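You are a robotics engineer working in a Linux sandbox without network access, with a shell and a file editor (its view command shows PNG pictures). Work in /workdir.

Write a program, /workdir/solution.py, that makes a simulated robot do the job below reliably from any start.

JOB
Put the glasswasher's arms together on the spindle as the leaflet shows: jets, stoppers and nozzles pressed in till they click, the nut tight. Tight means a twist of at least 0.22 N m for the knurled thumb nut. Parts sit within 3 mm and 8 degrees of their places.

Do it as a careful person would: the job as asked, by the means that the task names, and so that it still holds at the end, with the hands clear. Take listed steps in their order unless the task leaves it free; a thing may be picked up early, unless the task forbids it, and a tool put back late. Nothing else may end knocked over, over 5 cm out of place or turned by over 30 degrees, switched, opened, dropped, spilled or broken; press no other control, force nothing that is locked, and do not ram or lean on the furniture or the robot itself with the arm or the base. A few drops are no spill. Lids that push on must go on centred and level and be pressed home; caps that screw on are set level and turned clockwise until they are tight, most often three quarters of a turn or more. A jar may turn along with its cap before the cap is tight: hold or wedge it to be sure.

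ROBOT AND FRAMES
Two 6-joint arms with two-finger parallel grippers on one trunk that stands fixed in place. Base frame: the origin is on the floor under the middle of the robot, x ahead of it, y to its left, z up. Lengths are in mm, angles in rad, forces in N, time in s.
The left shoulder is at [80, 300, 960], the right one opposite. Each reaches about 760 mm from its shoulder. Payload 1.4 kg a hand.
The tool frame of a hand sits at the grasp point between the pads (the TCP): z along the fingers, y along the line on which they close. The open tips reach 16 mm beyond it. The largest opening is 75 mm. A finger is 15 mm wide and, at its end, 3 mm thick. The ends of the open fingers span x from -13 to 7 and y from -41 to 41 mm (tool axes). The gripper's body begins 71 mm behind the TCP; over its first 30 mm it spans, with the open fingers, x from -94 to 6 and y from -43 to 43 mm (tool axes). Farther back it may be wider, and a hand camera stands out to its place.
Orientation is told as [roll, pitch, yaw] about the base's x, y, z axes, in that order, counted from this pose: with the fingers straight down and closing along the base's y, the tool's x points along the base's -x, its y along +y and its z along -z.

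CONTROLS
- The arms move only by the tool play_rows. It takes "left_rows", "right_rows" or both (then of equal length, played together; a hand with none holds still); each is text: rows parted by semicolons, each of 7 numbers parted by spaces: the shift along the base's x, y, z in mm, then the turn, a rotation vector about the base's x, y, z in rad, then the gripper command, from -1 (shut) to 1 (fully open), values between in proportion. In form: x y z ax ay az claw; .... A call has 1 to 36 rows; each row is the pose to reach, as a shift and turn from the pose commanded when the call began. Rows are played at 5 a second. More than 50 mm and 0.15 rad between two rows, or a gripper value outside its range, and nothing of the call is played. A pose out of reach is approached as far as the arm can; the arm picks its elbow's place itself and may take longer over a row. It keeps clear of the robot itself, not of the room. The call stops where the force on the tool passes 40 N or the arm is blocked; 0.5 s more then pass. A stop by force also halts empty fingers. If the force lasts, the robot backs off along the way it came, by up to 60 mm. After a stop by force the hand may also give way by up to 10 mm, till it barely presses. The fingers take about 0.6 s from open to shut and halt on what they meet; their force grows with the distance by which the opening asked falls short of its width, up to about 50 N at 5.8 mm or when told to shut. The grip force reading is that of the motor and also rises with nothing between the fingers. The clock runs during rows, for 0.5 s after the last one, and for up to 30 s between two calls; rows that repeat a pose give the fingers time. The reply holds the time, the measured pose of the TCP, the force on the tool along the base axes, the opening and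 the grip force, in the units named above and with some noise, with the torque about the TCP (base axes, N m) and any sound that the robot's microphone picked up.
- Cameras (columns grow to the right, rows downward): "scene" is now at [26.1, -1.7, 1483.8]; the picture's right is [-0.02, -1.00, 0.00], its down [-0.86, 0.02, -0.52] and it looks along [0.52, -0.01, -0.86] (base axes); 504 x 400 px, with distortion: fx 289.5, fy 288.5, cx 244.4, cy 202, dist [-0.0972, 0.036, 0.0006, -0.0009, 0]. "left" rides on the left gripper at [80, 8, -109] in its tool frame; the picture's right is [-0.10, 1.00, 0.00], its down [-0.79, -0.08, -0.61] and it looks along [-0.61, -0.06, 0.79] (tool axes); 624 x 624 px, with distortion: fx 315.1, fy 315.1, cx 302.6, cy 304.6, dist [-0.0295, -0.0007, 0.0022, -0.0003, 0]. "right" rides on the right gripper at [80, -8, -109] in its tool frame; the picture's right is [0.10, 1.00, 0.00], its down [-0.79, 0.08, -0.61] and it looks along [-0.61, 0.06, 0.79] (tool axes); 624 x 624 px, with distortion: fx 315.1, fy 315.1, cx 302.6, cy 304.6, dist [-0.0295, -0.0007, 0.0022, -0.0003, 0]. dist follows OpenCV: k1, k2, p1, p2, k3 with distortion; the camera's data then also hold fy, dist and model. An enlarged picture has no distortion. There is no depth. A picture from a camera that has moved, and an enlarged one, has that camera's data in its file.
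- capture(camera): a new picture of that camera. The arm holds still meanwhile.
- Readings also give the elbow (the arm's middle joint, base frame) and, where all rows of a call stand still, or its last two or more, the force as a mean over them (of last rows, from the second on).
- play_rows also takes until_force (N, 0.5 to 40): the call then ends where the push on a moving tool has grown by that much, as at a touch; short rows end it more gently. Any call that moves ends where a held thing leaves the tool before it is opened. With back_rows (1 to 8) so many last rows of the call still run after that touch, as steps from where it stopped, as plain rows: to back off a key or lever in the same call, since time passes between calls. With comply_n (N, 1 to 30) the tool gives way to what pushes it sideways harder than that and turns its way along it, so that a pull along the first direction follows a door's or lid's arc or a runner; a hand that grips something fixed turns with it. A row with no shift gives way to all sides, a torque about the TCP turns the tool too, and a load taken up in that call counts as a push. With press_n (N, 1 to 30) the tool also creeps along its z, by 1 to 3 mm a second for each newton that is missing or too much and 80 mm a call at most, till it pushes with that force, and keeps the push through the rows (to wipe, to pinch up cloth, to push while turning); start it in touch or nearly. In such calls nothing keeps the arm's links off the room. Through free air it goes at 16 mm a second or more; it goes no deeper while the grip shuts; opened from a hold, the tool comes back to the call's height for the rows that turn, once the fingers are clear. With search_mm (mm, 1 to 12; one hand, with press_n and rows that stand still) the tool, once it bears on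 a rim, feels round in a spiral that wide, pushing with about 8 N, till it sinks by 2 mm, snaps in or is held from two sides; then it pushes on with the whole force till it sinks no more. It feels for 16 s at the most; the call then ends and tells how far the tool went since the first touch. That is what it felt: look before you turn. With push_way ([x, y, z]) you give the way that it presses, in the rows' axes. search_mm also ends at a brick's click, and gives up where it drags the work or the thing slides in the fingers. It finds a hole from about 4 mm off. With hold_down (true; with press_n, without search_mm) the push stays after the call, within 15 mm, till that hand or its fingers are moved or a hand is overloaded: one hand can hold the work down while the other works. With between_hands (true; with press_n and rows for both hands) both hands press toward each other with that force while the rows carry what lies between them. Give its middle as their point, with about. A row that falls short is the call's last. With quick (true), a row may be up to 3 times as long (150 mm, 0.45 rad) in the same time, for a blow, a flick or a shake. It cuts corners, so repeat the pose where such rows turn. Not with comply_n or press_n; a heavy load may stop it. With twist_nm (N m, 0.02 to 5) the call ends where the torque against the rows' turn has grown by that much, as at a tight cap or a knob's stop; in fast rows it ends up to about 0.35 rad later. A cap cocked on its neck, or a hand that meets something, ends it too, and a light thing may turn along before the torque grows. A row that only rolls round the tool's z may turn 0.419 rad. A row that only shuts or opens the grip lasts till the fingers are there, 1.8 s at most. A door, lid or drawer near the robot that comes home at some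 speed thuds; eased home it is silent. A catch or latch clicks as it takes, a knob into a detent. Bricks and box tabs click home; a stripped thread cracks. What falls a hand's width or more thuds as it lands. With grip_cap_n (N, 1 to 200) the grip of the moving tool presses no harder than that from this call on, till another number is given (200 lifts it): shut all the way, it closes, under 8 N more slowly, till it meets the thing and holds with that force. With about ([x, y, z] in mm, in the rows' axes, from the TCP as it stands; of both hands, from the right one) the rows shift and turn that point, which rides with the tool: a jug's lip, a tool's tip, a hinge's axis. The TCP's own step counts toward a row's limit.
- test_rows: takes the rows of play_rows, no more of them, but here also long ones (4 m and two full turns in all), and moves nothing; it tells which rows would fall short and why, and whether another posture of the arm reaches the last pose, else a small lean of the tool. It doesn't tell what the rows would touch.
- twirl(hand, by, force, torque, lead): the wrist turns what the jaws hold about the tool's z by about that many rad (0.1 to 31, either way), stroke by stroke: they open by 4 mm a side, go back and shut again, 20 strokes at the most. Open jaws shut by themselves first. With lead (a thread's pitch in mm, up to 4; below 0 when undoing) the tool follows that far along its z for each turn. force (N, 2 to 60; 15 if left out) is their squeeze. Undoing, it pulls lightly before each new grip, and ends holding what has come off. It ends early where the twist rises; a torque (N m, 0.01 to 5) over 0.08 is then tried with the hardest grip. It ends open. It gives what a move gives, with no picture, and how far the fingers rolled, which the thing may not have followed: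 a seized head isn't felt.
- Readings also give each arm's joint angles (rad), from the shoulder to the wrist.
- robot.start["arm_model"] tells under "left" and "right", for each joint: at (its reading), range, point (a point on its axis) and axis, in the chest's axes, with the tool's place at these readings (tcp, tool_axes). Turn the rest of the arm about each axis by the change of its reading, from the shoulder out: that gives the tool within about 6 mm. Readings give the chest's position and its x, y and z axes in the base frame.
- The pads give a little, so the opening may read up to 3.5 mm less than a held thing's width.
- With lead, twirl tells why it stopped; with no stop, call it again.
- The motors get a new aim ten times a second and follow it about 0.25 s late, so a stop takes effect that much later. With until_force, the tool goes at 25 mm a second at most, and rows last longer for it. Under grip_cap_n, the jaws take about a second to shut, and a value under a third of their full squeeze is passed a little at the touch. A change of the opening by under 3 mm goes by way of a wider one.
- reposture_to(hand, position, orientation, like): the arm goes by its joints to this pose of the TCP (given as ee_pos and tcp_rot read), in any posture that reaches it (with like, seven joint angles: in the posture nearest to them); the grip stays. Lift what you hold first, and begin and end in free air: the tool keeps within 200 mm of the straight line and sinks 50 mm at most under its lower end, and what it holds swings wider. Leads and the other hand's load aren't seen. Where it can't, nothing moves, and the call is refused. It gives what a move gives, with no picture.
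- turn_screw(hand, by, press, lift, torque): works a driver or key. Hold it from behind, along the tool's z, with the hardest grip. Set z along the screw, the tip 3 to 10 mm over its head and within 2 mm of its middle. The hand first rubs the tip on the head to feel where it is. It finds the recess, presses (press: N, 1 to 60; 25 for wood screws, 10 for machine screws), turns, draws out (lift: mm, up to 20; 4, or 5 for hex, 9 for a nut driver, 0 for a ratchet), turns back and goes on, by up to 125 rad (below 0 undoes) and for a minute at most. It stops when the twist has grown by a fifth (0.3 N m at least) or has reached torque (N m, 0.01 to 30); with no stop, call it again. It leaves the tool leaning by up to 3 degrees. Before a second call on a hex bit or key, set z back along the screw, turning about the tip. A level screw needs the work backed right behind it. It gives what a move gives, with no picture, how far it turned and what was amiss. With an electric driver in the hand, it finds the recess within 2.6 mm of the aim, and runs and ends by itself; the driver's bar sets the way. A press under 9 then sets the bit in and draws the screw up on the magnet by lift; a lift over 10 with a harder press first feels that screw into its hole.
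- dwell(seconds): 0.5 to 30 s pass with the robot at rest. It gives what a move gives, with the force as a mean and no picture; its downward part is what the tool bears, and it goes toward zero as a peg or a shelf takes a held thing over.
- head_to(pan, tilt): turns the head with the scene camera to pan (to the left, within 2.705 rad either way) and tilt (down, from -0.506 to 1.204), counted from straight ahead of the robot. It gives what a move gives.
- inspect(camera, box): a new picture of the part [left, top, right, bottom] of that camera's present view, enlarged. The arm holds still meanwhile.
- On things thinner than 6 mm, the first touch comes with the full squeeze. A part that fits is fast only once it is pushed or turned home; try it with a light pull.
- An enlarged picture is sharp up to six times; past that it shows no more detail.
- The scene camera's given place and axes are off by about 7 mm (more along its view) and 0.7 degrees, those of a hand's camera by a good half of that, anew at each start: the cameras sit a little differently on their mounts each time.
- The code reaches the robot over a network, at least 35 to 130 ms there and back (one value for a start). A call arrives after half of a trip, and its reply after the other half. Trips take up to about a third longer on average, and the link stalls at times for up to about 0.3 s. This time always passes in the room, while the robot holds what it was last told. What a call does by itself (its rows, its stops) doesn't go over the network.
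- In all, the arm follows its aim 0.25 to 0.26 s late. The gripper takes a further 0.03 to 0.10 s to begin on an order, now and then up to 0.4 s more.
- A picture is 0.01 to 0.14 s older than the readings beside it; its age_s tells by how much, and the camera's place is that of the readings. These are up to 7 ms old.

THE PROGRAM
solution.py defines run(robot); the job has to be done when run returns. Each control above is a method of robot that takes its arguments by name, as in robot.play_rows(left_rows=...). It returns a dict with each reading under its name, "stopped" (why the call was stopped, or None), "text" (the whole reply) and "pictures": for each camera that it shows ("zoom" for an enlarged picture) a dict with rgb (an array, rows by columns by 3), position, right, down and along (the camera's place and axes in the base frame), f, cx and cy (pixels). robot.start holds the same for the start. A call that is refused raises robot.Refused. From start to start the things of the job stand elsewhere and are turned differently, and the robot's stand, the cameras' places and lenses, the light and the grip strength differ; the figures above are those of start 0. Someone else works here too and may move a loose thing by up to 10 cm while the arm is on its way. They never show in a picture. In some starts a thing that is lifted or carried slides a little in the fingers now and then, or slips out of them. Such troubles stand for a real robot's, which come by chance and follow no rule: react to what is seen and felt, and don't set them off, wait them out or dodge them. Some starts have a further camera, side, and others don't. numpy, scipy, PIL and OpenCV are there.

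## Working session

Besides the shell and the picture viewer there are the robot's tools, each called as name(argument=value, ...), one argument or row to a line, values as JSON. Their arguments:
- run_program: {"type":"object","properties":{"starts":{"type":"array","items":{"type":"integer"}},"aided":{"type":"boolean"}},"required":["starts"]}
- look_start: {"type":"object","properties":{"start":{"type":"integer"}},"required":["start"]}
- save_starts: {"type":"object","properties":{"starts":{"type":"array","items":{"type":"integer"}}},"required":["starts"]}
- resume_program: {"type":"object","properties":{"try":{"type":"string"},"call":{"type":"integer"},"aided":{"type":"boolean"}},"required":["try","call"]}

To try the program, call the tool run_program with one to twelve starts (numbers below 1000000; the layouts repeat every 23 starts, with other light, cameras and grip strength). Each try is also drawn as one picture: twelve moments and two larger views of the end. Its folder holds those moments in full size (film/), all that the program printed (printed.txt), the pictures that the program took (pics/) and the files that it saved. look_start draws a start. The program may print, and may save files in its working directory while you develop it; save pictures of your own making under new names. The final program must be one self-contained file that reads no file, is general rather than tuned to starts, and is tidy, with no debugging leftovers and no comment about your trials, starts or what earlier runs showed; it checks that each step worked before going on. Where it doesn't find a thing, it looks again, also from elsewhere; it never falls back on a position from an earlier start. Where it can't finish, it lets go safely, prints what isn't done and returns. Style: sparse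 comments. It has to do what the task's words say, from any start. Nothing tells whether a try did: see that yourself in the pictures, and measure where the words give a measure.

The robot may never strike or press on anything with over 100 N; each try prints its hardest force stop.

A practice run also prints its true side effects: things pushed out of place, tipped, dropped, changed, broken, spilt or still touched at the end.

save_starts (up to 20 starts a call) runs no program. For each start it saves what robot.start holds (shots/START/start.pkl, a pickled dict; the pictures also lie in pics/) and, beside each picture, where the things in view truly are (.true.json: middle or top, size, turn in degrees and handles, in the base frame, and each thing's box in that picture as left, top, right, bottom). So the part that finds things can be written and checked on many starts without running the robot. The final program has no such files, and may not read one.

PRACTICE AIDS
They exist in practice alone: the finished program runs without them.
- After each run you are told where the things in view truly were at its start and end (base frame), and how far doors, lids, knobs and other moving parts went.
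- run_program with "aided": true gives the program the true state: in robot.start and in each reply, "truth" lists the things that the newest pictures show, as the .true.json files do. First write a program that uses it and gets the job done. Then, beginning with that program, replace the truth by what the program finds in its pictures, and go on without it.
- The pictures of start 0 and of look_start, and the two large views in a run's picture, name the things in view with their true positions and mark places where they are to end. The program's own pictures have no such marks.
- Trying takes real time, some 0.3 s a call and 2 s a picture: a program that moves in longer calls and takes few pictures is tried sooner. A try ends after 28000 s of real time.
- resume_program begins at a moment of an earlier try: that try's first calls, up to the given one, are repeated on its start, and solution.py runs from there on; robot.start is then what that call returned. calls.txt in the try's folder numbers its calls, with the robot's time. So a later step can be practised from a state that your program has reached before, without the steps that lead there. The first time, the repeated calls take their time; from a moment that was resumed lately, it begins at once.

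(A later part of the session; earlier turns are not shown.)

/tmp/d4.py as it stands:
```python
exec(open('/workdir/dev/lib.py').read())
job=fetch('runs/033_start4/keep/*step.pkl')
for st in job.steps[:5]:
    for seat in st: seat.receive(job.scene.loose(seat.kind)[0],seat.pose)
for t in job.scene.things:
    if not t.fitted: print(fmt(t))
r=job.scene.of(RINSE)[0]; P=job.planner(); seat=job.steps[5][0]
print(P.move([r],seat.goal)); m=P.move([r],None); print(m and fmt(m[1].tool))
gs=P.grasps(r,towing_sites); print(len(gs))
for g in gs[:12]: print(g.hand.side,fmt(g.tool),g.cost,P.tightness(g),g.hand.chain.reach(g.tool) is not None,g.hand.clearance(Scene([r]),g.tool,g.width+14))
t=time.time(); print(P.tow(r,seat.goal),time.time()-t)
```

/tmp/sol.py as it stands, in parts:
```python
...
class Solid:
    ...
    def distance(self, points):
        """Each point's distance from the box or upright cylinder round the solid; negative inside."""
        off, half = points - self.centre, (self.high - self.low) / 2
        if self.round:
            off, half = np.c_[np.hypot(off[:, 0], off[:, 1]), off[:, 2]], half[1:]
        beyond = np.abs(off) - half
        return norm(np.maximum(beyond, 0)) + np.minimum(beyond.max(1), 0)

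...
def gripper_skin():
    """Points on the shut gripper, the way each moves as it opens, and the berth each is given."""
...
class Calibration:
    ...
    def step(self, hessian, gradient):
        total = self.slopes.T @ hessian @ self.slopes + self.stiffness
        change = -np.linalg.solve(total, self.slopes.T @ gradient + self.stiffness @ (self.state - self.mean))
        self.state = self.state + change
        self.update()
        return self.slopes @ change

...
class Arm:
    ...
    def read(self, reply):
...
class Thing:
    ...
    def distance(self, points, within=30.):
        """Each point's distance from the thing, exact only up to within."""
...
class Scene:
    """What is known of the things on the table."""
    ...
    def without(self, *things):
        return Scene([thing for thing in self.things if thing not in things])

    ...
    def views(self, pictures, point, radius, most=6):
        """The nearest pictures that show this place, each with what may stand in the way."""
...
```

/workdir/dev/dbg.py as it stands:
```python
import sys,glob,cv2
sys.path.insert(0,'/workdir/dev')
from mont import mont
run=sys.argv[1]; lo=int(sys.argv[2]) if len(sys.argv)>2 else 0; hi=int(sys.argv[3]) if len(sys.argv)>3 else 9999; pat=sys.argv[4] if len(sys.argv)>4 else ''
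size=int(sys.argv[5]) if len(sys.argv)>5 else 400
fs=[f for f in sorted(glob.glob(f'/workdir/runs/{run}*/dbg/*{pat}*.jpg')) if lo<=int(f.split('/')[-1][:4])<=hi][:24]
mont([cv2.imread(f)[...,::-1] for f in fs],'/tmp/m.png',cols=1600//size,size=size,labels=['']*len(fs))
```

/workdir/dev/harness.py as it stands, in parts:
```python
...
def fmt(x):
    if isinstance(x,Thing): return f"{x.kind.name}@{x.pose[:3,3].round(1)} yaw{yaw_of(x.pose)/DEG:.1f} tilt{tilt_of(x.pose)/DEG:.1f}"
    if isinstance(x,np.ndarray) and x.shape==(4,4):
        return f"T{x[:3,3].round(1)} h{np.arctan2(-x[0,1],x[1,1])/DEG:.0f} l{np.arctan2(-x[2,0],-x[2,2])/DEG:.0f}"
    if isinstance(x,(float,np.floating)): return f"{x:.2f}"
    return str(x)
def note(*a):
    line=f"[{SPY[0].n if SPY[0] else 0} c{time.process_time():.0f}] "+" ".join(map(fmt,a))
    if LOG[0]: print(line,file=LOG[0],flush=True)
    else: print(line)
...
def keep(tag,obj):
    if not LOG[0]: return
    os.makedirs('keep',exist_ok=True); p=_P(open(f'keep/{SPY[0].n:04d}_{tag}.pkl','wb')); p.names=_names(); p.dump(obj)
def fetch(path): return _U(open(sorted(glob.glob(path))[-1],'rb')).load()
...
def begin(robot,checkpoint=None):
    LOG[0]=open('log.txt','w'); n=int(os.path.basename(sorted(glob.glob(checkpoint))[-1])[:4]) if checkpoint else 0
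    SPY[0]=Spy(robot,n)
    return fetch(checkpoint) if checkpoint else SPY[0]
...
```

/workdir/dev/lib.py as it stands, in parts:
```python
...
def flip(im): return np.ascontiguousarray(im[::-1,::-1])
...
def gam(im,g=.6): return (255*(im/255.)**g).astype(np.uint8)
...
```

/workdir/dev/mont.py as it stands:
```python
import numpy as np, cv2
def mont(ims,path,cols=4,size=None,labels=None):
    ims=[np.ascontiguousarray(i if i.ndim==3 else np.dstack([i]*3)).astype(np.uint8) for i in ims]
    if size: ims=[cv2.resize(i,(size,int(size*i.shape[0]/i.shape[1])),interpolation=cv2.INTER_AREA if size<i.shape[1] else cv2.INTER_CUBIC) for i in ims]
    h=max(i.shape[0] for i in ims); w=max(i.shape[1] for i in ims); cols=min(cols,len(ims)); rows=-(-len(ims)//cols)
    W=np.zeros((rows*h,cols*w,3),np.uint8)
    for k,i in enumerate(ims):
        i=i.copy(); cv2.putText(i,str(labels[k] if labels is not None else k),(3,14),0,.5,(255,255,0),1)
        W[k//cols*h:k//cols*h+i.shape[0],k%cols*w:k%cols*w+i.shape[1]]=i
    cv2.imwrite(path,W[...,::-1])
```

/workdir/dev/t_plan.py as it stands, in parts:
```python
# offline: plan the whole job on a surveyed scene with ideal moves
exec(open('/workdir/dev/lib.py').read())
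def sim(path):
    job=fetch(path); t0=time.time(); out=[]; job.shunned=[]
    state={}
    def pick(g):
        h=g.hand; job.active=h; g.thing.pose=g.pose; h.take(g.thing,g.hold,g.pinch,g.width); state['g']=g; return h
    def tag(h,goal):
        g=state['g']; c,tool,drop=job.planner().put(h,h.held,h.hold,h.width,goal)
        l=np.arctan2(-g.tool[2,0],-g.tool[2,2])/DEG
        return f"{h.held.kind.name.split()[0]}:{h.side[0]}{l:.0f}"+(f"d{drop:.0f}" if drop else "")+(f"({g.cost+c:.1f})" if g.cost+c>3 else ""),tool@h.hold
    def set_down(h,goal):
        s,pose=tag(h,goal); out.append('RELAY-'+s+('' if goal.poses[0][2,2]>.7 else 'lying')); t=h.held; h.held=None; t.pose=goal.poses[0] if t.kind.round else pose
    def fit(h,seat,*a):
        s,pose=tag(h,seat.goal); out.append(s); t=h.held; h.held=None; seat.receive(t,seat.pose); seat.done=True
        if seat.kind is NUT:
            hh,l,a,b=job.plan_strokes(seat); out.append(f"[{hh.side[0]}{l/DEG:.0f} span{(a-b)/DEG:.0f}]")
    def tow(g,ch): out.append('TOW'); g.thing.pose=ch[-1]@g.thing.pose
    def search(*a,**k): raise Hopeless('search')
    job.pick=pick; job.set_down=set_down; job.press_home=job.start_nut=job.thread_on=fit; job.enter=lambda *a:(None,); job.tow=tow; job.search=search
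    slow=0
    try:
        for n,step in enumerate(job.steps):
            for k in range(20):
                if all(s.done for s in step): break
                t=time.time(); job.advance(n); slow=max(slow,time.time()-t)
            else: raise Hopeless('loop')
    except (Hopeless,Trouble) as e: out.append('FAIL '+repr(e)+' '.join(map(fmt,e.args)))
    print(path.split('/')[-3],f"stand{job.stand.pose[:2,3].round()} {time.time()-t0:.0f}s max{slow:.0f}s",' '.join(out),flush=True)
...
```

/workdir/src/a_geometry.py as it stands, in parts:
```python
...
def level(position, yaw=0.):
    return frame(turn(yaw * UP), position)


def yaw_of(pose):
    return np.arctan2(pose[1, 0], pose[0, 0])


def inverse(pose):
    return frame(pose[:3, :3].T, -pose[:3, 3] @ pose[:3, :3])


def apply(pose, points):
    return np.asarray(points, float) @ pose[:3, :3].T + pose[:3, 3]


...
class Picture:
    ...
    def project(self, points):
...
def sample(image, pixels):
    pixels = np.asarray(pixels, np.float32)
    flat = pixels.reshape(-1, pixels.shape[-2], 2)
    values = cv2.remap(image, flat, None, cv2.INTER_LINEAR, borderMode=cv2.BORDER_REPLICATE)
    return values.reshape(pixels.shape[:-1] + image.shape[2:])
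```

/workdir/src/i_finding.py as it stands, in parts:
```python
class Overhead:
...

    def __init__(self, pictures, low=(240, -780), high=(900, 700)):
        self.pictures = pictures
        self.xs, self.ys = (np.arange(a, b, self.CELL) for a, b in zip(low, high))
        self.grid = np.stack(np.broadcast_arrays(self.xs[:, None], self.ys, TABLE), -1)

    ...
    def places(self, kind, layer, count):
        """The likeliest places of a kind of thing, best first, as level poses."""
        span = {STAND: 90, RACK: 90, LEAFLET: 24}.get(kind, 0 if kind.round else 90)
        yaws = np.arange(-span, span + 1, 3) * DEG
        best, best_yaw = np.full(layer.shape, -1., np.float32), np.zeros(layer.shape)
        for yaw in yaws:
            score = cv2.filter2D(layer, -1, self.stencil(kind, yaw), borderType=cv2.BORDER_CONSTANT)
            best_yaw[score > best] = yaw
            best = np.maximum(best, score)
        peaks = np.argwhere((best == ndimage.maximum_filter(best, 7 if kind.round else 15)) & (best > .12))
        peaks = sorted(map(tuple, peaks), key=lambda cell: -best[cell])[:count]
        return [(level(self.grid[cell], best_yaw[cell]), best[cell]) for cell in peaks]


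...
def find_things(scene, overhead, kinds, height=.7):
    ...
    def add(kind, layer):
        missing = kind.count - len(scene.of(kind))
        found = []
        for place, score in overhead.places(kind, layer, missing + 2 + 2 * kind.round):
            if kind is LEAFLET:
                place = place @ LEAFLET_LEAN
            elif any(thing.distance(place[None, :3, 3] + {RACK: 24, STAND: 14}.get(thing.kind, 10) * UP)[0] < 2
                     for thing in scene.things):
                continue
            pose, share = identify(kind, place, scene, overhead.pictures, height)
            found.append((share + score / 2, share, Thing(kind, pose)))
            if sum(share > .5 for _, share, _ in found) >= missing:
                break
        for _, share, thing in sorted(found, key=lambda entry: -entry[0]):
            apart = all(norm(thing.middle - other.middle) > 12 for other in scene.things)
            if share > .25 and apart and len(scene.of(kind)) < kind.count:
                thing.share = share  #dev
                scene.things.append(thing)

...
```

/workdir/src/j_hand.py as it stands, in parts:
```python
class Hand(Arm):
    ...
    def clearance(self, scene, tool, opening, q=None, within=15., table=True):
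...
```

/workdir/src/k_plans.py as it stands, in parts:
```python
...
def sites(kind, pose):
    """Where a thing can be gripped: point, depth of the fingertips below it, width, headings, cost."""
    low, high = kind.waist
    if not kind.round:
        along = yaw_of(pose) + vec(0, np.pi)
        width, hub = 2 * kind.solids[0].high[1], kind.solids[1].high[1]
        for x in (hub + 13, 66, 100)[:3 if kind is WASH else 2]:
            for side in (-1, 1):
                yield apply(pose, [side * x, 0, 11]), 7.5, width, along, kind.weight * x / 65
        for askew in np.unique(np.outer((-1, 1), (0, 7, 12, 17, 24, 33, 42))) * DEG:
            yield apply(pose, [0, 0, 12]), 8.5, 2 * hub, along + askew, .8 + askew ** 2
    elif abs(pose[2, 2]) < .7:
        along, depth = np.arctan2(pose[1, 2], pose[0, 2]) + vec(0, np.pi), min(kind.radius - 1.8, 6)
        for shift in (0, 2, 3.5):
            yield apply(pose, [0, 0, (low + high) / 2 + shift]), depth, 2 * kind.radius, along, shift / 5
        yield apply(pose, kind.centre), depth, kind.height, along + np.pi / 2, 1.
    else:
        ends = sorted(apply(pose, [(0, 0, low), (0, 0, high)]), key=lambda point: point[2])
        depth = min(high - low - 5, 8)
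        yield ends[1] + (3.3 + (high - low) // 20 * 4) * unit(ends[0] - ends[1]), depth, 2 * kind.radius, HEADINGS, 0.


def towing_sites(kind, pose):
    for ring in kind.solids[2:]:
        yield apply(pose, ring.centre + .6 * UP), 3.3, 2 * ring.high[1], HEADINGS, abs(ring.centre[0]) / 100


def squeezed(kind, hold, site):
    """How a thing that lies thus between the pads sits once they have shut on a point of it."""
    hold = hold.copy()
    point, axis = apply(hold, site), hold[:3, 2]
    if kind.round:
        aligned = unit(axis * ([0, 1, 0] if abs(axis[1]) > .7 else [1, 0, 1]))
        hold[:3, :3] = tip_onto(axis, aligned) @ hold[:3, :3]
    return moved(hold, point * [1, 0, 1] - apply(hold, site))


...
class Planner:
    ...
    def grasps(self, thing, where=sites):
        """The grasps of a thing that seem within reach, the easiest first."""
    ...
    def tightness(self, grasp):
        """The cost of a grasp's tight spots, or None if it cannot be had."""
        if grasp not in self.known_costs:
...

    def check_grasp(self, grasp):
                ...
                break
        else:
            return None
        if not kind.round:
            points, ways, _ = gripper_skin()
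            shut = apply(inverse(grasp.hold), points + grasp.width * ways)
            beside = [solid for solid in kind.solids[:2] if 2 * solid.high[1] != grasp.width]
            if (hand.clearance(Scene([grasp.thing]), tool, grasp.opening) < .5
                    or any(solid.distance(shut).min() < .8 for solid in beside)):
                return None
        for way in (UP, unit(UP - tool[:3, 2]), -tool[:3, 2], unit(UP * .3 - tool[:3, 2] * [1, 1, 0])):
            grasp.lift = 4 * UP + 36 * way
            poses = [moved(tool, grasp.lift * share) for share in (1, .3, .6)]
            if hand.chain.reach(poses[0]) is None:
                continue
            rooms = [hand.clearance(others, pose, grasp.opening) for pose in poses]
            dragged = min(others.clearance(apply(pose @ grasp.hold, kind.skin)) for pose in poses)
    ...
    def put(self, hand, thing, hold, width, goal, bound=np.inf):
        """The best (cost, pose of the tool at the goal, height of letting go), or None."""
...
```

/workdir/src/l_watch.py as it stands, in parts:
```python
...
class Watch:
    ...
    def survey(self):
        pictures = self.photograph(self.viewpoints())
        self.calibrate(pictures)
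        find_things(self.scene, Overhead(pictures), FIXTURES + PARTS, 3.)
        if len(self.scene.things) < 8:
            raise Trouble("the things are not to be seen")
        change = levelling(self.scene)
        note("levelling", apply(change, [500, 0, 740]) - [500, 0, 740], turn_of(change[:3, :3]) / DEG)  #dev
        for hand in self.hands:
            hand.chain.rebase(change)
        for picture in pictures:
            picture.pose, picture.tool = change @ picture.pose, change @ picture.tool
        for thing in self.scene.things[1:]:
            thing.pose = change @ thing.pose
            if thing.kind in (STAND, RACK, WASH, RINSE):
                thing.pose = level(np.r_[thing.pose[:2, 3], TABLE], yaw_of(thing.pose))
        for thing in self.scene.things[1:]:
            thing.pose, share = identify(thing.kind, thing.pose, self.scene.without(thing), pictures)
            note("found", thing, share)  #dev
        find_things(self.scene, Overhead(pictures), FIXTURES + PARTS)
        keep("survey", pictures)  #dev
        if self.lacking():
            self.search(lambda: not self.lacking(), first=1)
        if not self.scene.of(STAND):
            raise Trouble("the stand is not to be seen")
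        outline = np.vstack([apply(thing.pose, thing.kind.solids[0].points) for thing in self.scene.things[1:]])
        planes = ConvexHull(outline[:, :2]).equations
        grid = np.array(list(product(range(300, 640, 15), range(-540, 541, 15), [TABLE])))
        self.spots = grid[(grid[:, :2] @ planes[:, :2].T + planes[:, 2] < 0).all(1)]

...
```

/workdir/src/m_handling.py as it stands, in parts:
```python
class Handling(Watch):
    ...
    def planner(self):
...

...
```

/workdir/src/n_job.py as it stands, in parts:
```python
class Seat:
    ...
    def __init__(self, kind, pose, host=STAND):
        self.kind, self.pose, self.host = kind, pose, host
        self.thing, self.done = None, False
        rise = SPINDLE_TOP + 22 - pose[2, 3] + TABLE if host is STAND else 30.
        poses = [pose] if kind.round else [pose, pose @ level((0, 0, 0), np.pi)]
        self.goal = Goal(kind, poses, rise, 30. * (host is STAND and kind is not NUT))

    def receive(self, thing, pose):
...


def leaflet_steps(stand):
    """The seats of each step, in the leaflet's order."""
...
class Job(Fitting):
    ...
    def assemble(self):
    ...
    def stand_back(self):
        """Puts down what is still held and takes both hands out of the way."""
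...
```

View /tmp/m.png

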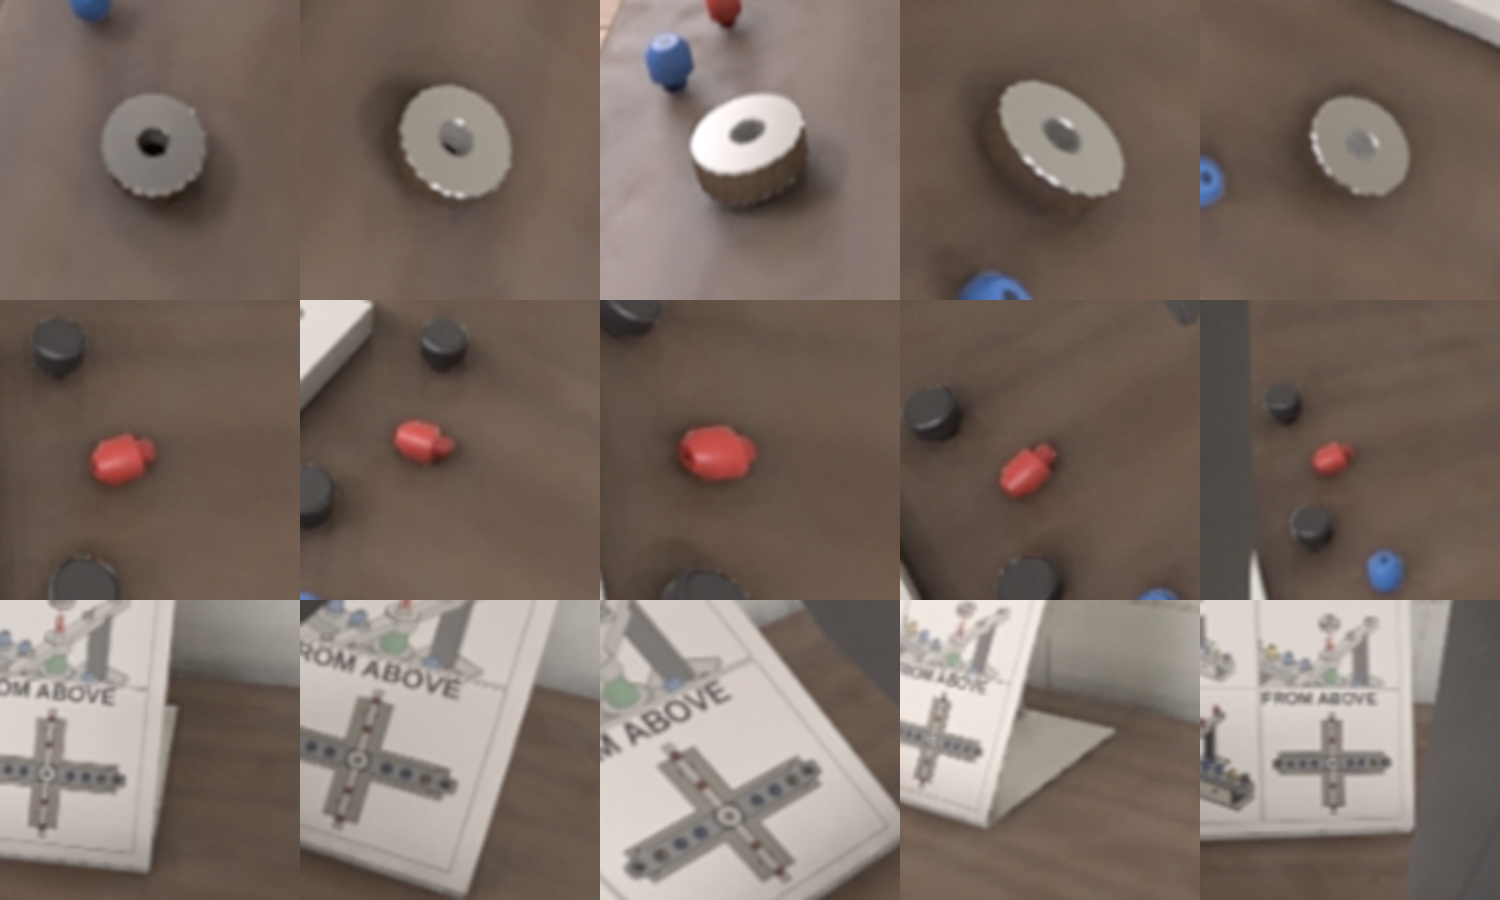

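```bash
cd /workdir; cat runs/033_start*/log.txt runs/020_start*/log.txt | grep found | awk '{k=$4; sub(/@.*/,"",k); print k, $NF}' | sort -k1,1 -k2,2n | awk '{a[$1]=a[$1]" "$2} END{for(k in a) print k, substr(a[k],1,60)}'
python - <<'EOF'
def sub(f,a,b,c=1):
    s=open(f).read(); assert a in s,(f,a); open(f,'w').write(s.replace(a,b,c))
sub('src/i_finding.py','low=(240, -780), high=(900, 700)','low=(230, -800), high=(880, 720)')
sub('src/i_finding.py','''        peaks = np.argwhere(''','''        if kind.round:
            best[np.hypot(self.grid[..., 0] - 60, np.abs(self.grid[..., 1]) - 300) > 745] = -1
        peaks = np.argwhere(''')
sub('src/i_finding.py','''if share > .25 and apart''','''if share > (.42 if kind.colour in ("grey", "white", "black") else .25) and apart''')
sub('src/l_watch.py','''            note("found", thing, share)  #dev
''','''            note("found", thing, share)  #dev
            if thing.kind.round and share < .55:
                self.scene.things.remove(thing)
''')
sub('src/l_watch.py','''        keep("survey", pictures)  #dev
''','''        keep("survey", pictures)  #dev
        note("second find", *[f"{fmt(t)} {t.share:.2f}" for t in self.scene.things[-3:]], len(self.scene.things))  #dev
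''')
sub('src/k_plans.py','''apply(pose, ring.centre + .6 * UP), 3.3,''','''apply(pose, ring.centre + 1.2 * UP), 2.8,''')
EOF
cat > /tmp/d3.py <<'EOF'
exec(open('/workdir/dev/lib.py').read())
job=fetch('runs/033_start3/keep/*step.pkl')
stand=job.stand; stand.pose = level(np.r_[apply(stand.pose, 40 * UP)[:2], TABLE], yaw_of(stand.pose)); job.steps=leaflet_steps(stand.pose)
b=job.scene.of(BUSH)[0]; job.steps[0][0].receive(b,job.steps[0][0].pose)
seat=job.steps[1][0]; wash=job.scene.of(WASH)[0]
job.scene.things.remove(job.scene.of(BLUE)[0])
P=job.planner()
for g in P.grasps(wash):
    p=P.put(g.hand,wash,g.hold,g.width,seat.goal)
    if p:
        points, ways, _ = gripper_skin(); shut = apply(inverse(g.hold), points + g.width * ways)
        print(g.hand.side,fmt(g.tool),g.site.round(),round(g.cost,1),round(p[0],1),p[2],P.tightness(g),g.hand.clearance(Scene([wash]),g.tool,g.width+14).round(1),[s.distance(shut).min().round(1) for s in WASH.solids[:2]],g.hand.clearance(job.scene.without(wash),g.tool,g.width+14).round(1))
EOF
python /tmp/d3.py
```

```text
stand  0.70 0.70 0.70 0.71 0.71 0.71 0.72 0.72 0.73 0.74 0.74 0.74
nut  0.37 0.69 0.70 0.72 0.73 0.74 0.76 0.77 0.78 0.79 0.81 0.82
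yellow  0.72 0.80 0.81 0.81 0.83 0.84 0.84 0.84 0.85 0.86 0.86 0.86
bush  0.78 0.78 0.79 0.80 0.80 0.81 0.81 0.82 0.84 0.85 0.86 0.86
stopper  0.65 0.71 0.73 0.73 0.73 0.74 0.75 0.76 0.77 0.78 0.78 0.78
leaflet  0.46 0.50 0.60 0.62 0.62 0.62 0.62 0.63 0.63 0.63 0.64 0.65
rinse  0.60 0.62 0.63 0.63 0.63 0.64 0.64 0.67 0.72 0.72 0.72 0.78
rack  0.86 0.88 0.89 0.91 0.92 0.92 0.93 0.94 0.94 0.94 0.95 0.95
nozzle  0.54 0.62 0.69 0.72 0.74 0.74 0.74 0.74 0.74 0.75 0.75 0.75
wash  0.75 0.77 0.79 0.79 0.79 0.80 0.82 0.82 0.82 0.82 0.84 0.84
sleeve  0.82 0.83 0.83 0.84 0.84 0.85 0.86 0.86 0.87 0.87 0.89 0.92
blue  0.63 0.66 0.67 0.70 0.70 0.72 0.72 0.72 0.72 0.73 0.74 0.75
left T[539.7 252.5 759. ] h18 l45 [-0. -0. 12.] 1.8 1.0 0.0 None 3.2 [np.float64(0.1), np.float64(-0.0)] 3.2
left T[540.7 250.9 759.8] h34 l38 [-0. -0. 12.] 1.9 3.0 9.26923076923076 None -0.1 [np.float64(-3.5), np.float64(-0.0)] 3.2
left T[540.  251.7 759. ] h25 l45 [-0. -0. 12.] 1.9 1.0 0.0 None 2.7 [np.float64(-2.0), np.float64(-0.0)] 3.2
left T[540.6 250.8 759. ] h34 l45 [-0. -0. 12.] 2.1 0.9 0.0 None -0.4 [np.float64(-3.4), np.float64(-0.0)] 3.2
left T[539.7 253.2 758.5] h13 l49 [-0. -0. 12.] 2.2 1.5 0.0 None -4.0 [np.float64(0.0), np.float64(-0.0)] 3.2
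left T[541.4 250.  759.8] h43 l38 [-0. -0. 12.] 2.2 3.0 9.26923076923076 None -2.4 [np.float64(-5.7), np.float64(-0.0)] 3.2
left T[539.8 252.6 758.5] h18 l49 [-0. -0. 12.] 2.2 1.4 0.0 None 1.5 [np.float64(-0.2), np.float64(-0.0)] 3.2
left T[540.1 251.8 758.5] h25 l49 [-0. -0. 12.] 2.3 1.4 0.0 None 2.1 [np.float64(-2.2), np.float64(-0.0)] 3.2
left T[541.3 249.9 759. ] h43 l45 [-0. -0. 12.] 2.4 1.6 0.0 None -3.1 [np.float64(-6.1), np.float64(-0.0)] 3.2
left T[540.7 250.8 758.5] h34 l49 [-0. -0. 12.] 2.5 1.3 0.0 None -1.1 [np.float64(-4.2), np.float64(-0.0)] -3.8
left T[539.8 253.2 758.1] h13 l52 [-0. -0. 12.] 2.5 4.2 9.26923076923076 None -11.1 [np.float64(-7.1), np.float64(-0.0)] 3.2
left T[540.  252.6 758.1] h18 l52 [-0. -0. 12.] 2.6 4.2 9.26923076923076 None 1.3 [np.float64(-0.1), np.float64(-0.0)] 3.2
left T[540.3 251.9 758.1] h25 l52 [-0. -0. 12.] 2.7 1.8 0.0 None 1.6 [np.float64(-2.0), np.float64(-0.0)] 3.2
left T[541.4 250.  758.5] h43 l49 [-0. -0. 12.] 2.8 4.1 18.538461538461533 None -3.5 [np.float64(-6.0), np.float64(-0.0)] -3.2
left T[540.8 250.9 758.1] h34 l52 [-0. -0. 12.] 2.9 1.7 0.0 None -1.0 [np.float64(-4.1), np.float64(-0.0)] -9.7
left T[541.5 250.1 758.1] h43 l52 [-0. -0. 12.] 3.2 5.3 18.538461538461533 None -3.7 [np.float64(-5.7), np.float64(-0.0)] -9.7
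```

```bash
cd /workdir; python - <<'EOF'
def sub(f,a,b,c=1):
    s=open(f).read(); assert a in s,(f,a); open(f,'w').write(s.replace(a,b,c))
sub('src/k_plans.py','''            yield apply(pose, [0, 0, 12]), 8.5, 2 * hub, along + askew, .8 + askew ** 2
''','''            yield apply(pose, [0, 0, 12]), 8.5, 2 * hub, along + askew, .8 + askew ** 2
            if kind is WASH and .2 < abs(askew) < .5:
                yield apply(pose, [0, 0, 16]), 5.5, 2 * hub, along + askew, 1.2 + askew ** 2
''')
sub('src/k_plans.py','solid.distance(shut).min() < .8','solid.distance(shut).min() < .3')
sub('src/n_job.py','SPINDLE_TOP + 22 - pose','SPINDLE_TOP + 19 - pose')
s=open('dev/t_plan.py').read()
s=s.replace("    state={}\n","    state={}; stand=job.stand; stand.pose = level(np.r_[apply(stand.pose, 40 * UP)[:2], TABLE], yaw_of(stand.pose)); job.steps=leaflet_steps(stand.pose)\n")
open('dev/t_plan.py','w').write(s)
EOF
python /tmp/d4.py | tail -14 | cut -c1-100 | tail -5; python dev/t_plan.py runs/033_start3
cat > solution.py <<'EOF'
exec(open('/workdir/dev/lib.py').read())
def run(robot):
    job=begin(robot,'/workdir/runs/033_start0/keep/*step.pkl')
    job.steps=leaflet_steps(job.stand.pose)
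    try:
        try: job.assemble()
        except (Hopeless,Trouble) as e: note('STOP',repr(e))
        keep('end',job); job.stand_back()
    except Exception: note(traceback.format_exc())
EOF
```

```text
       [  0.  ,   0.  ,   1.  ,   0.  ],
       [  0.  ,   0.  ,   0.  ,   1.  ]]), array([[  1.  ,   0.  ,   0.  , -39.98],
       [  0.  ,   1.  ,   0.  ,  -1.32],
       [  0.  ,   0.  ,   1.  ,   0.  ],
       [  0.  ,   0.  ,   0.  ,   1.  ]])]) 0.2971615791320801
033_start3 stand[589.   4.] 53s max6s bush:l38d18 RELAY-blue:r22 wash:l45(3.3) blue:r30 blue:l30 blue:r30 blue:r45 yellow:r22 yellow:l22 stopper:r22 RELAY-stopper:r30 stopper:l22 sleeve:l38 rinse:l38 bush:l38 nut:r38 [r42 span80] nozzle:l30 nozzle:r49 nozzle:r38 FAIL Missing(<__main__.Thing object at 0x7fdc9fada820>)nozzle@[479.2 -38.5 740.1] yaw0.0 tilt0.0
```

resume_program(
  try="033_start0",
  call=54,
)

```text
start 0: the program ran to its end; ended at 924 s after 364 calls; force stops 0; side effects: none; picture: runs/034_start0/film.png
truly, at the start (base frame, mm): plastic wash arm middle [500.0, 148.0, 753.0], turned 8.0 degrees; spacer sleeve middle [442.0, 440.0, 755.0], turned -74.0 degrees; steel rinse arm middle [630.0, 358.0, 751.0], turned 77.0 degrees; bearing bush middle [511.0, 372.0, 746.0], turned -94.0 degrees; bearing bush middle [513.0, 267.0, 746.0], turned 79.0 degrees; knurled thumb nut middle [637.0, -158.0, 749.0], turned -1.0 degrees; yellow wash jet middle [621.0, -502.0, 751.0], turned -176.0 degrees; blue wash jet middle [364.0, -14.0, 751.0], turned -28.0 degrees; blue wash jet middle [359.0, -335.0, 751.0], turned 13.0 degrees; blue wash jet middle [500.0, -256.0, 751.0], turned -88.0 degrees; blue wash jet middle [386.0, -474.0, 751.0], turned 69.0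 degrees; yellow wash jet middle [639.0, -398.0, 751.0], turned -26.0 degrees; end stopper middle [456.0, -219.0, 749.0], turned 151.0 degrees; end stopper middle [482.0, -534.0, 749.0], turned 93.0 degrees; red rinse nozzle middle [381.0, -75.0, 751.0], turned -131.0 degrees; red rinse nozzle middle [340.0, -251.0, 751.0], turned -149.0 degrees
truly, at the end (base frame, mm): plastic wash arm middle [485.0, 204.0, 756.0], turned 2.0 degrees; spacer sleeve middle [442.0, 440.0, 755.0], turned -74.0 degrees; steel rinse arm middle [630.0, 358.0, 752.0], turned 77.0 degrees; bearing bush middle [511.0, 372.0, 746.0], turned -94.0 degrees; bearing bush middle [545.0, -50.0, 766.0], turned 50.0 degrees; knurled thumb nut middle [637.0, -158.0, 749.0], turned -1.0 degrees; yellow wash jet middle [621.0, -502.0, 751.0], turned -176.0 degrees; blue wash jet middle [364.0, -14.0, 751.0], turned -28.0 degrees; blue wash jet middle [359.0, -335.0, 751.0], turned 13.0 degrees; blue wash jet middle [500.0, -256.0, 751.0], turned -88.0 degrees; blue wash jet middle [386.0, -474.0, 751.0], turned 69.0 degrees; yellow wash jet middle [639.0, -398.0, 751.0], turned -26.0 degrees; end stopper middle [456.0, -219.0, 749.0], turned 151.0 degrees; end stopper middle [482.0, -534.0, 749.0], turned 93.0 degrees; red rinse nozzle middle [381.0, -75.0, 751.0], turned -131.0 degrees; red rinse nozzle middle [340.0, -251.0, 751.0], turned -149.0 degrees
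```

```bash
cd /workdir; cut -c1-190 runs/034_start0/log.txt | head -90; wc -l runs/034_start0/log.txt
```

```text
[54 c5] == fit bush [543.78 -45.13 759.48] 2.98
[54 c5] grip left bush@[509.4 271.9 740.1] yaw0.0 tilt0.0 T[502.9 271.9 758.7] h-0 l38 open 46.00 lift [ 0.  0. 40.]
[57 c6]     by size 0.19
[57 c6] measure bush@[509.4 271.9 740.1] yaw0.0 tilt0.0 0.74 [-0.77  0.98 -0.62] [0.09 0.19 0.  ] True
[58 c6]   stage 0.55 [-0.86 -0.29  0.86]
[59 c6]   stage 0.20 [-0.31  0.15  0.58]
[60 c6]   stage 0 [ 0.18  0.13 -0.28]
[60 c6]   at grasp [ 0.18  0.13 -0.28] [ 0.24 -0.07  0.03]
[61 c7]     by size 1.25
[61 c7] measure bush@[508.7 272.8 739.5] yaw0.0 tilt0.2 0.72 [0.77 0.05 0.28] [-0.19  0.04  0.  ] True
[62 c7]   closed 30.20 49.50 width 32.00
[64 c8]     by size 0.37
[64 c8] hold bush 0.76 [0.16 0.31 0.17] [-0.07 -0.14 -0.01]
[64 c9] carry T[538.1 -42.3 777.5] h-30 l38 drop 18.50
[66 c10]     by size -0.11
[66 c10] hold bush 0.62 [0.21 0.18 0.24] [ 0.27  0.77 -0.01]
[67 c10]   lower 124.50 [ -0.22   0.99 123.36] [-0.09  0.33  0.11] F [ 3.85 -3.22  0.55]
[68 c10]   lower 117.50 [  0.04   0.49 118.25] [-0.08  0.37  0.1 ] F [ 3.66 -2.13  0.12]
[69 c11]     by size -0.32
[69 c11] hold bush 0.67 [0.11 0.16 0.03] [0.   0.08 0.  ]
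[69 c11]     by size 0.43
[69 c11] aim 0.91 [1.06 0.51 0.63]
[69 c11]     line_up [-0.43  0.   -0.89] height 8.15
[70 c11]   swung 0 [-1.22  0.42 -5.71] F [-2.2  2.2  0. ]
[70 c11]   entered bush left T[537.9 -41.8 882.7] h-30 l38 0 nudge [-1.22  0.42 -5.71]
[71 c11]   lower 33.50 [-1.11  0.55 33.3 ] [-0.07  0.14 -0.01] F [ 0.13 -0.13  1.32]
[72 c11]   lower 16.50 [-1.6   0.79 14.79] [ 0.1   0.5  -0.03] F [-0.57  0.58  0.97]
[75 c12]     by size -0.35
[75 c12] measure bush@[543.8 -45.1 759.5] yaw0.3 tilt0.2 0.73 [0.26 0.3  0.48] [ 0.35  0.44 -0.  ] True
[75 c17] == fit wash arm [543.78 -45.17 771.48] 2.45
[75 c17] grip right wash arm@[497.  152.2 740. ] yaw8.1 tilt0.3 T[455.4 146.3 759.8] h8 l38 open 48.00 lift [ 0.  0. 40.]
[79 c21]     by size -0.06
[79 c21] measure wash arm@[497.  152.2 740. ] yaw8.1 tilt0.3 0.41 [ 1.75 -1.78  1.07] [-0.01 -0.02 -0.6 ] True
[80 c21]   stage 0.55 [-0.35 -0.43 -2.14]
[81 c21]   stage 0.20 [0.49 0.45 2.78]
[82 c22]   stage 0 [0.89 0.87 3.39]
[83 c22]   at grasp [ 0.32  0.05 -0.13] [0.01 0.11 0.4 ]
[84 c25]     by size 0.77
[84 c25] measure wash arm@[498.7 150.4 741.1] yaw7.5 tilt0.3 0.47 [-0.24  1.88 -0.37] [-0.01 -0.01  0.69] True
[85 c25]   closed 33.30 50.30 width 34.00
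[87 c29]     by size -0.09
[87 c32]     by size -0.06
[87 c32]   wider 0.53 0.53
[87 c32] hold wash arm 0.53 [-0.03 -0.01 -0.21] [-0.02  0.1  -0.06]
[87 c32] carry T[544.1 -87.  791.1] h90 l38 drop 0.00
[88 c33]   reply play_rows {'stopped': 'stopped in row 10 (right hand): the held thing left the tool; the commanded pose is now the measured one', 'stopped in row 10 (right hand)': 'the held
[88 c33] !! trouble Missing(<<run_path>.Thing object at 0x7fc68d88ce90>) stopped = self.send(aims[1:] + aims[-1:] * rest, **options)
[88 c33] !! recover Missing wash arm@[484.2 104.6 830.3] yaw36.5 tilt12.4
[109 c44] review lacking ['wash arm']
[163 c70] review lacking ['wash arm']
[217 c94] review lacking ['wash arm']
[219 c96]   reply play_rows {'right hand out of reach, approached as far as the arm can': 'row 7 (row 7: joint 4 at its end (1 is at the shoulder); short by 4.0 mm and 0.017 rad)'}
[252 c98]   reply play_rows {'left hand out of reach, approached as far as the arm can': 'row 18 (row 18: joint 6 at its end (1 is at the shoulder); short by 3.0 mm and 0.017 rad)'}
[265 c120] review lacking ['wash arm']
[319 c142] review lacking ['wash arm']
[373 c160] review lacking ['wash arm']
[417 c185] review lacking ['wash arm']
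[417 c186] STOP Hopeless('a part is not to be found')
58 runs/034_start0/log.txt
```

```bash
cd /workdir; grep -n "left the tool" runs/034_start0/log.txt | cut -c1-600; sed -n 86,92p runs/034_start0/calls.txt | cut -c1-1500; ls runs/034_start0/keep runs/034_start0/film; cat > /tmp/d5.py <<'EOF'
exec(open('/workdir/dev/lib.py').read())
job,P=fetch('runs/034_start0/keep/0109_review.pkl')
ims=[]
for p,_ in Scene([]).views(P,vec(485,204,756),100,6): ims.append(flip(gam(p.rgb,.7)))
mont(ims,'/tmp/m.png',cols=3,size=520,labels=['']*len(ims))
EOF
python /tmp/d5.py
```

```text
46:[88 c33]   reply play_rows {'stopped': 'stopped in row 10 (right hand): the held thing left the tool; the commanded pose is now the measured one', 'stopped in row 10 (right hand)': 'the held thing left the tool; the commanded pose is now the measured one'}
86 185.7 s play_rows
87 185.8 s inspect
88 195.9 s play_rows
89 196.7 s reposture_to
90 197.8 s dwell
91 199.4 s play_rows
92 201.2 s play_rows
runs/034_start0/film:
00_0s.png
01_41s.png
02_67s.png
03_108s.png
04_141s.png
05_206s.png
06_262s.png
07_391s.png
08_489s.png
09_710s.png
10_832s.png
11_924s.png

runs/034_start0/keep:
0054_step.pkl
0074_step.pkl
0075_step.pkl
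0109_review.pkl
0163_review.pkl
0217_review.pkl
0265_review.pkl
0265_step.pkl
0319_review.pkl
0373_review.pkl
0417_end.pkl
0417_review.pkl
```

View /tmp/m.png

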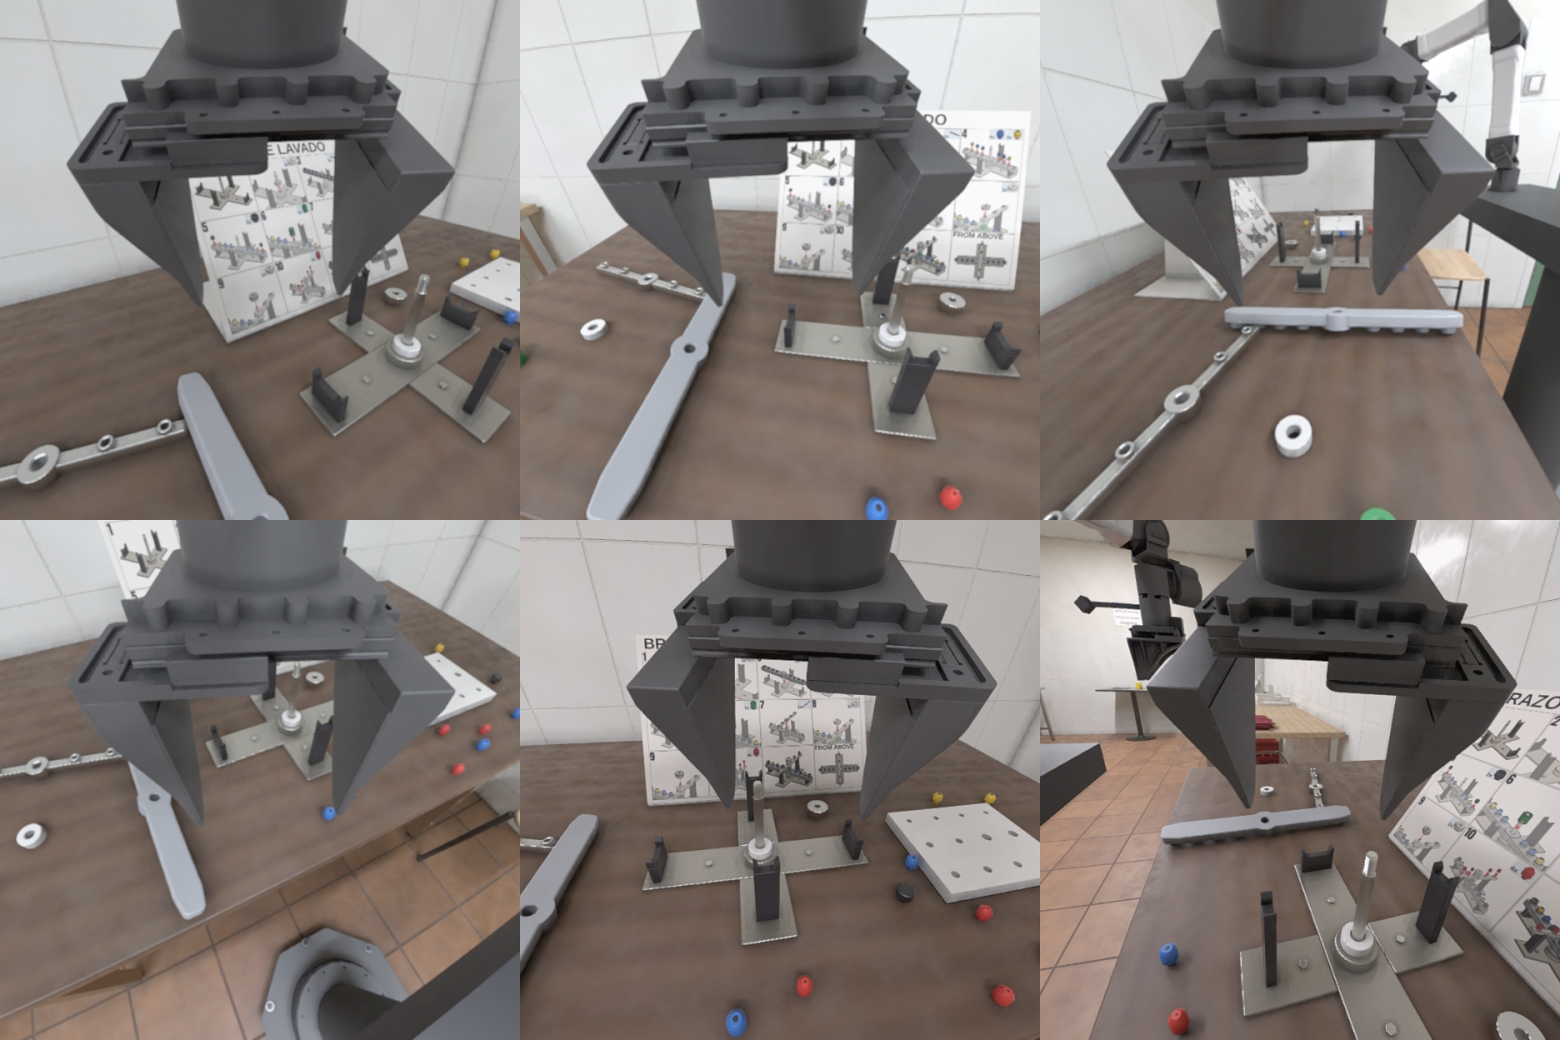

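```bash
cd /workdir; sed -n 53,90p runs/034_start0/calls.txt | awk '{printf "%s:%.1f%s ", $1, $2-p, substr($4,1,1); p=$2} END{print ""}'; sed -n 1,54p runs/034_start0/calls.txt | awk '{printf "%.1f%s ", $2-p, substr($4,1,1); p=$2} END{print ""}'; python dev/dbg.py 034 70 90 '' 400; nproc; ps aux --sort=-%cpu | head -5 | cut -c1-150
```

```text
53:96.1p 54:0.1c 55:5.2p 56:3.7p 57:0.1i 58:3.1p 59:2.2p 60:2.0p 61:0.1i 62:2.0p 63:3.0p 64:0.1i 65:7.3p 66:0.1i 67:2.8p 68:1.8p 69:0.1i 70:3.3p 71:3.7p 72:2.9p 73:1.1p 74:3.9p 75:0.1i 76:12.9p 77:1.1p 78:7.4p 79:0.0i 80:5.5p 81:2.0p 82:2.0p 83:2.0p 84:0.1i 85:4.9p 86:3.0p 87:0.1i 88:10.1p 89:0.8r 90:1.1d 
2.9p 2.6p 0.1c 2.9p 0.0c 2.7p 0.0c 4.0p 0.2c 2.8p 0.1c 2.4p 0.1c 3.7p 0.0c 3.1p 0.0c 6.0p 0.0c 4.1p 0.1c 2.8p 0.1c 4.0p 0.1c 2.8p 0.1c 3.9p 2.6p 0.1c 2.8p 0.1c 2.8p 0.0c 3.9p 0.1c 2.8p 0.0c 2.5p 0.0c 3.7p 0.0c 2.9p 0.1c 5.9p 0.1c 4.1p 0.1c 2.8p 0.1c 4.1p 0.1c 2.8p 0.1c 
2
USER       PID %CPU %MEM    VSZ   RSS TTY      STAT START   TIME COMMAND
root         1  0.3  0.3  68028 13288 ?        S<Ll 17:38   1:25 /process_api --firecracker-init --addr 0.0.0.0:2024 --max-ws-buffer-size 32768 --bloc
root      5890  0.3  0.0      0     0 ?        I    23:23   0:05 [kdamond.0]
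root      5902  0.0  0.0      0     0 ?        I    23:24   0:00 [kworker/1:0-events]
```

View /tmp/m.png

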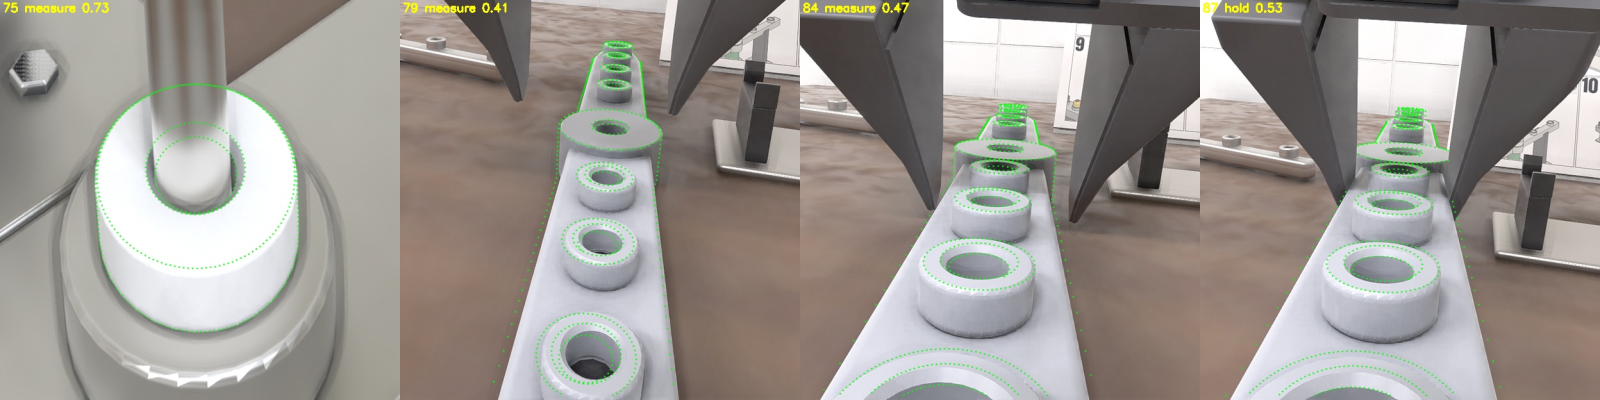

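```bash
cd /workdir; ls runs/034_start0/pics | sed -n 1,60p | tr '\n' ' '; cat > /tmp/d6.py <<'EOF'
exec(open('/workdir/dev/lib.py').read())
rows=[]
for run in ('033_start0','033_start3','033_start7'):
  P=fetch(f'runs/{run}/keep/*survey.pkl'); job=fetch(f'runs/{run}/keep/*step.pkl')
  for kind,z in ((WASH,16.5),):
    t=job.scene.of(kind)[0]
    vs=sorted(Scene([]).views(P,t.middle,60,12),key=lambda v:abs(apply(inverse(t.pose),v[0].eye)[1]))[:2]
    for p,_ in vs:
        xs,ys=np.meshgrid(np.arange(-180,180,.25),np.arange(-28,28,.25)); pts=apply(t.pose,np.stack([xs,ys,xs*0+z],-1))
        im=gam(sample(p.rgb,p.project(pts)),.7).copy()
        hull=cv2.convexHull(((kind.solids[0].points[:,:2]+[180,28])*4).astype(np.int32))
        m=np.zeros(im.shape[:2],np.uint8); cv2.polylines(m,[hull],True,1); m[:,np.arange(m.shape[1])%12>2]=0; im[m>0]=(0,255,0)
        cv2.putText(im,str(apply(inverse(t.pose),p.eye).round()),(5,20),0,.6,(255,255,0),2); rows.append(im)
cv2.imwrite('/tmp/m.png',np.vstack(rows)[...,::-1])
EOF
python /tmp/d6.py
```

```text
069_left.json 069_left.png 073_zoom.json 073_zoom.png 078_zoom.json 078_zoom.png 082_zoom.json 082_zoom.png 085_zoom.json 085_zoom.png 088_zoom.json 088_zoom.png 096_zoom.json 096_zoom.png 102_zoom.json 102_zoom.png 108_zoom.json 108_zoom.png 112_zoom.json 112_zoom.png 121_right.json 121_right.png 124_right.json 124_right.png 126_right.json 126_right.png 131_left.json 131_left.png 133_left.json 133_left.png 136_left.json 136_left.png 138_left.json 138_left.png 142_right.json 142_right.png 144_right.json 144_right.png 146_right.json 146_right.png 148_right.json 148_right.png 151_right.json 151_right.png 153_right.json 153_right.png 155_right.json 155_right.png 157_right.json 157_right.png 160_right.json 160_right.png 162_right.json 162_right.png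 164_right.json 164_right.png 166_right.json 166_right.png 168_right.json 168_right.png 
```

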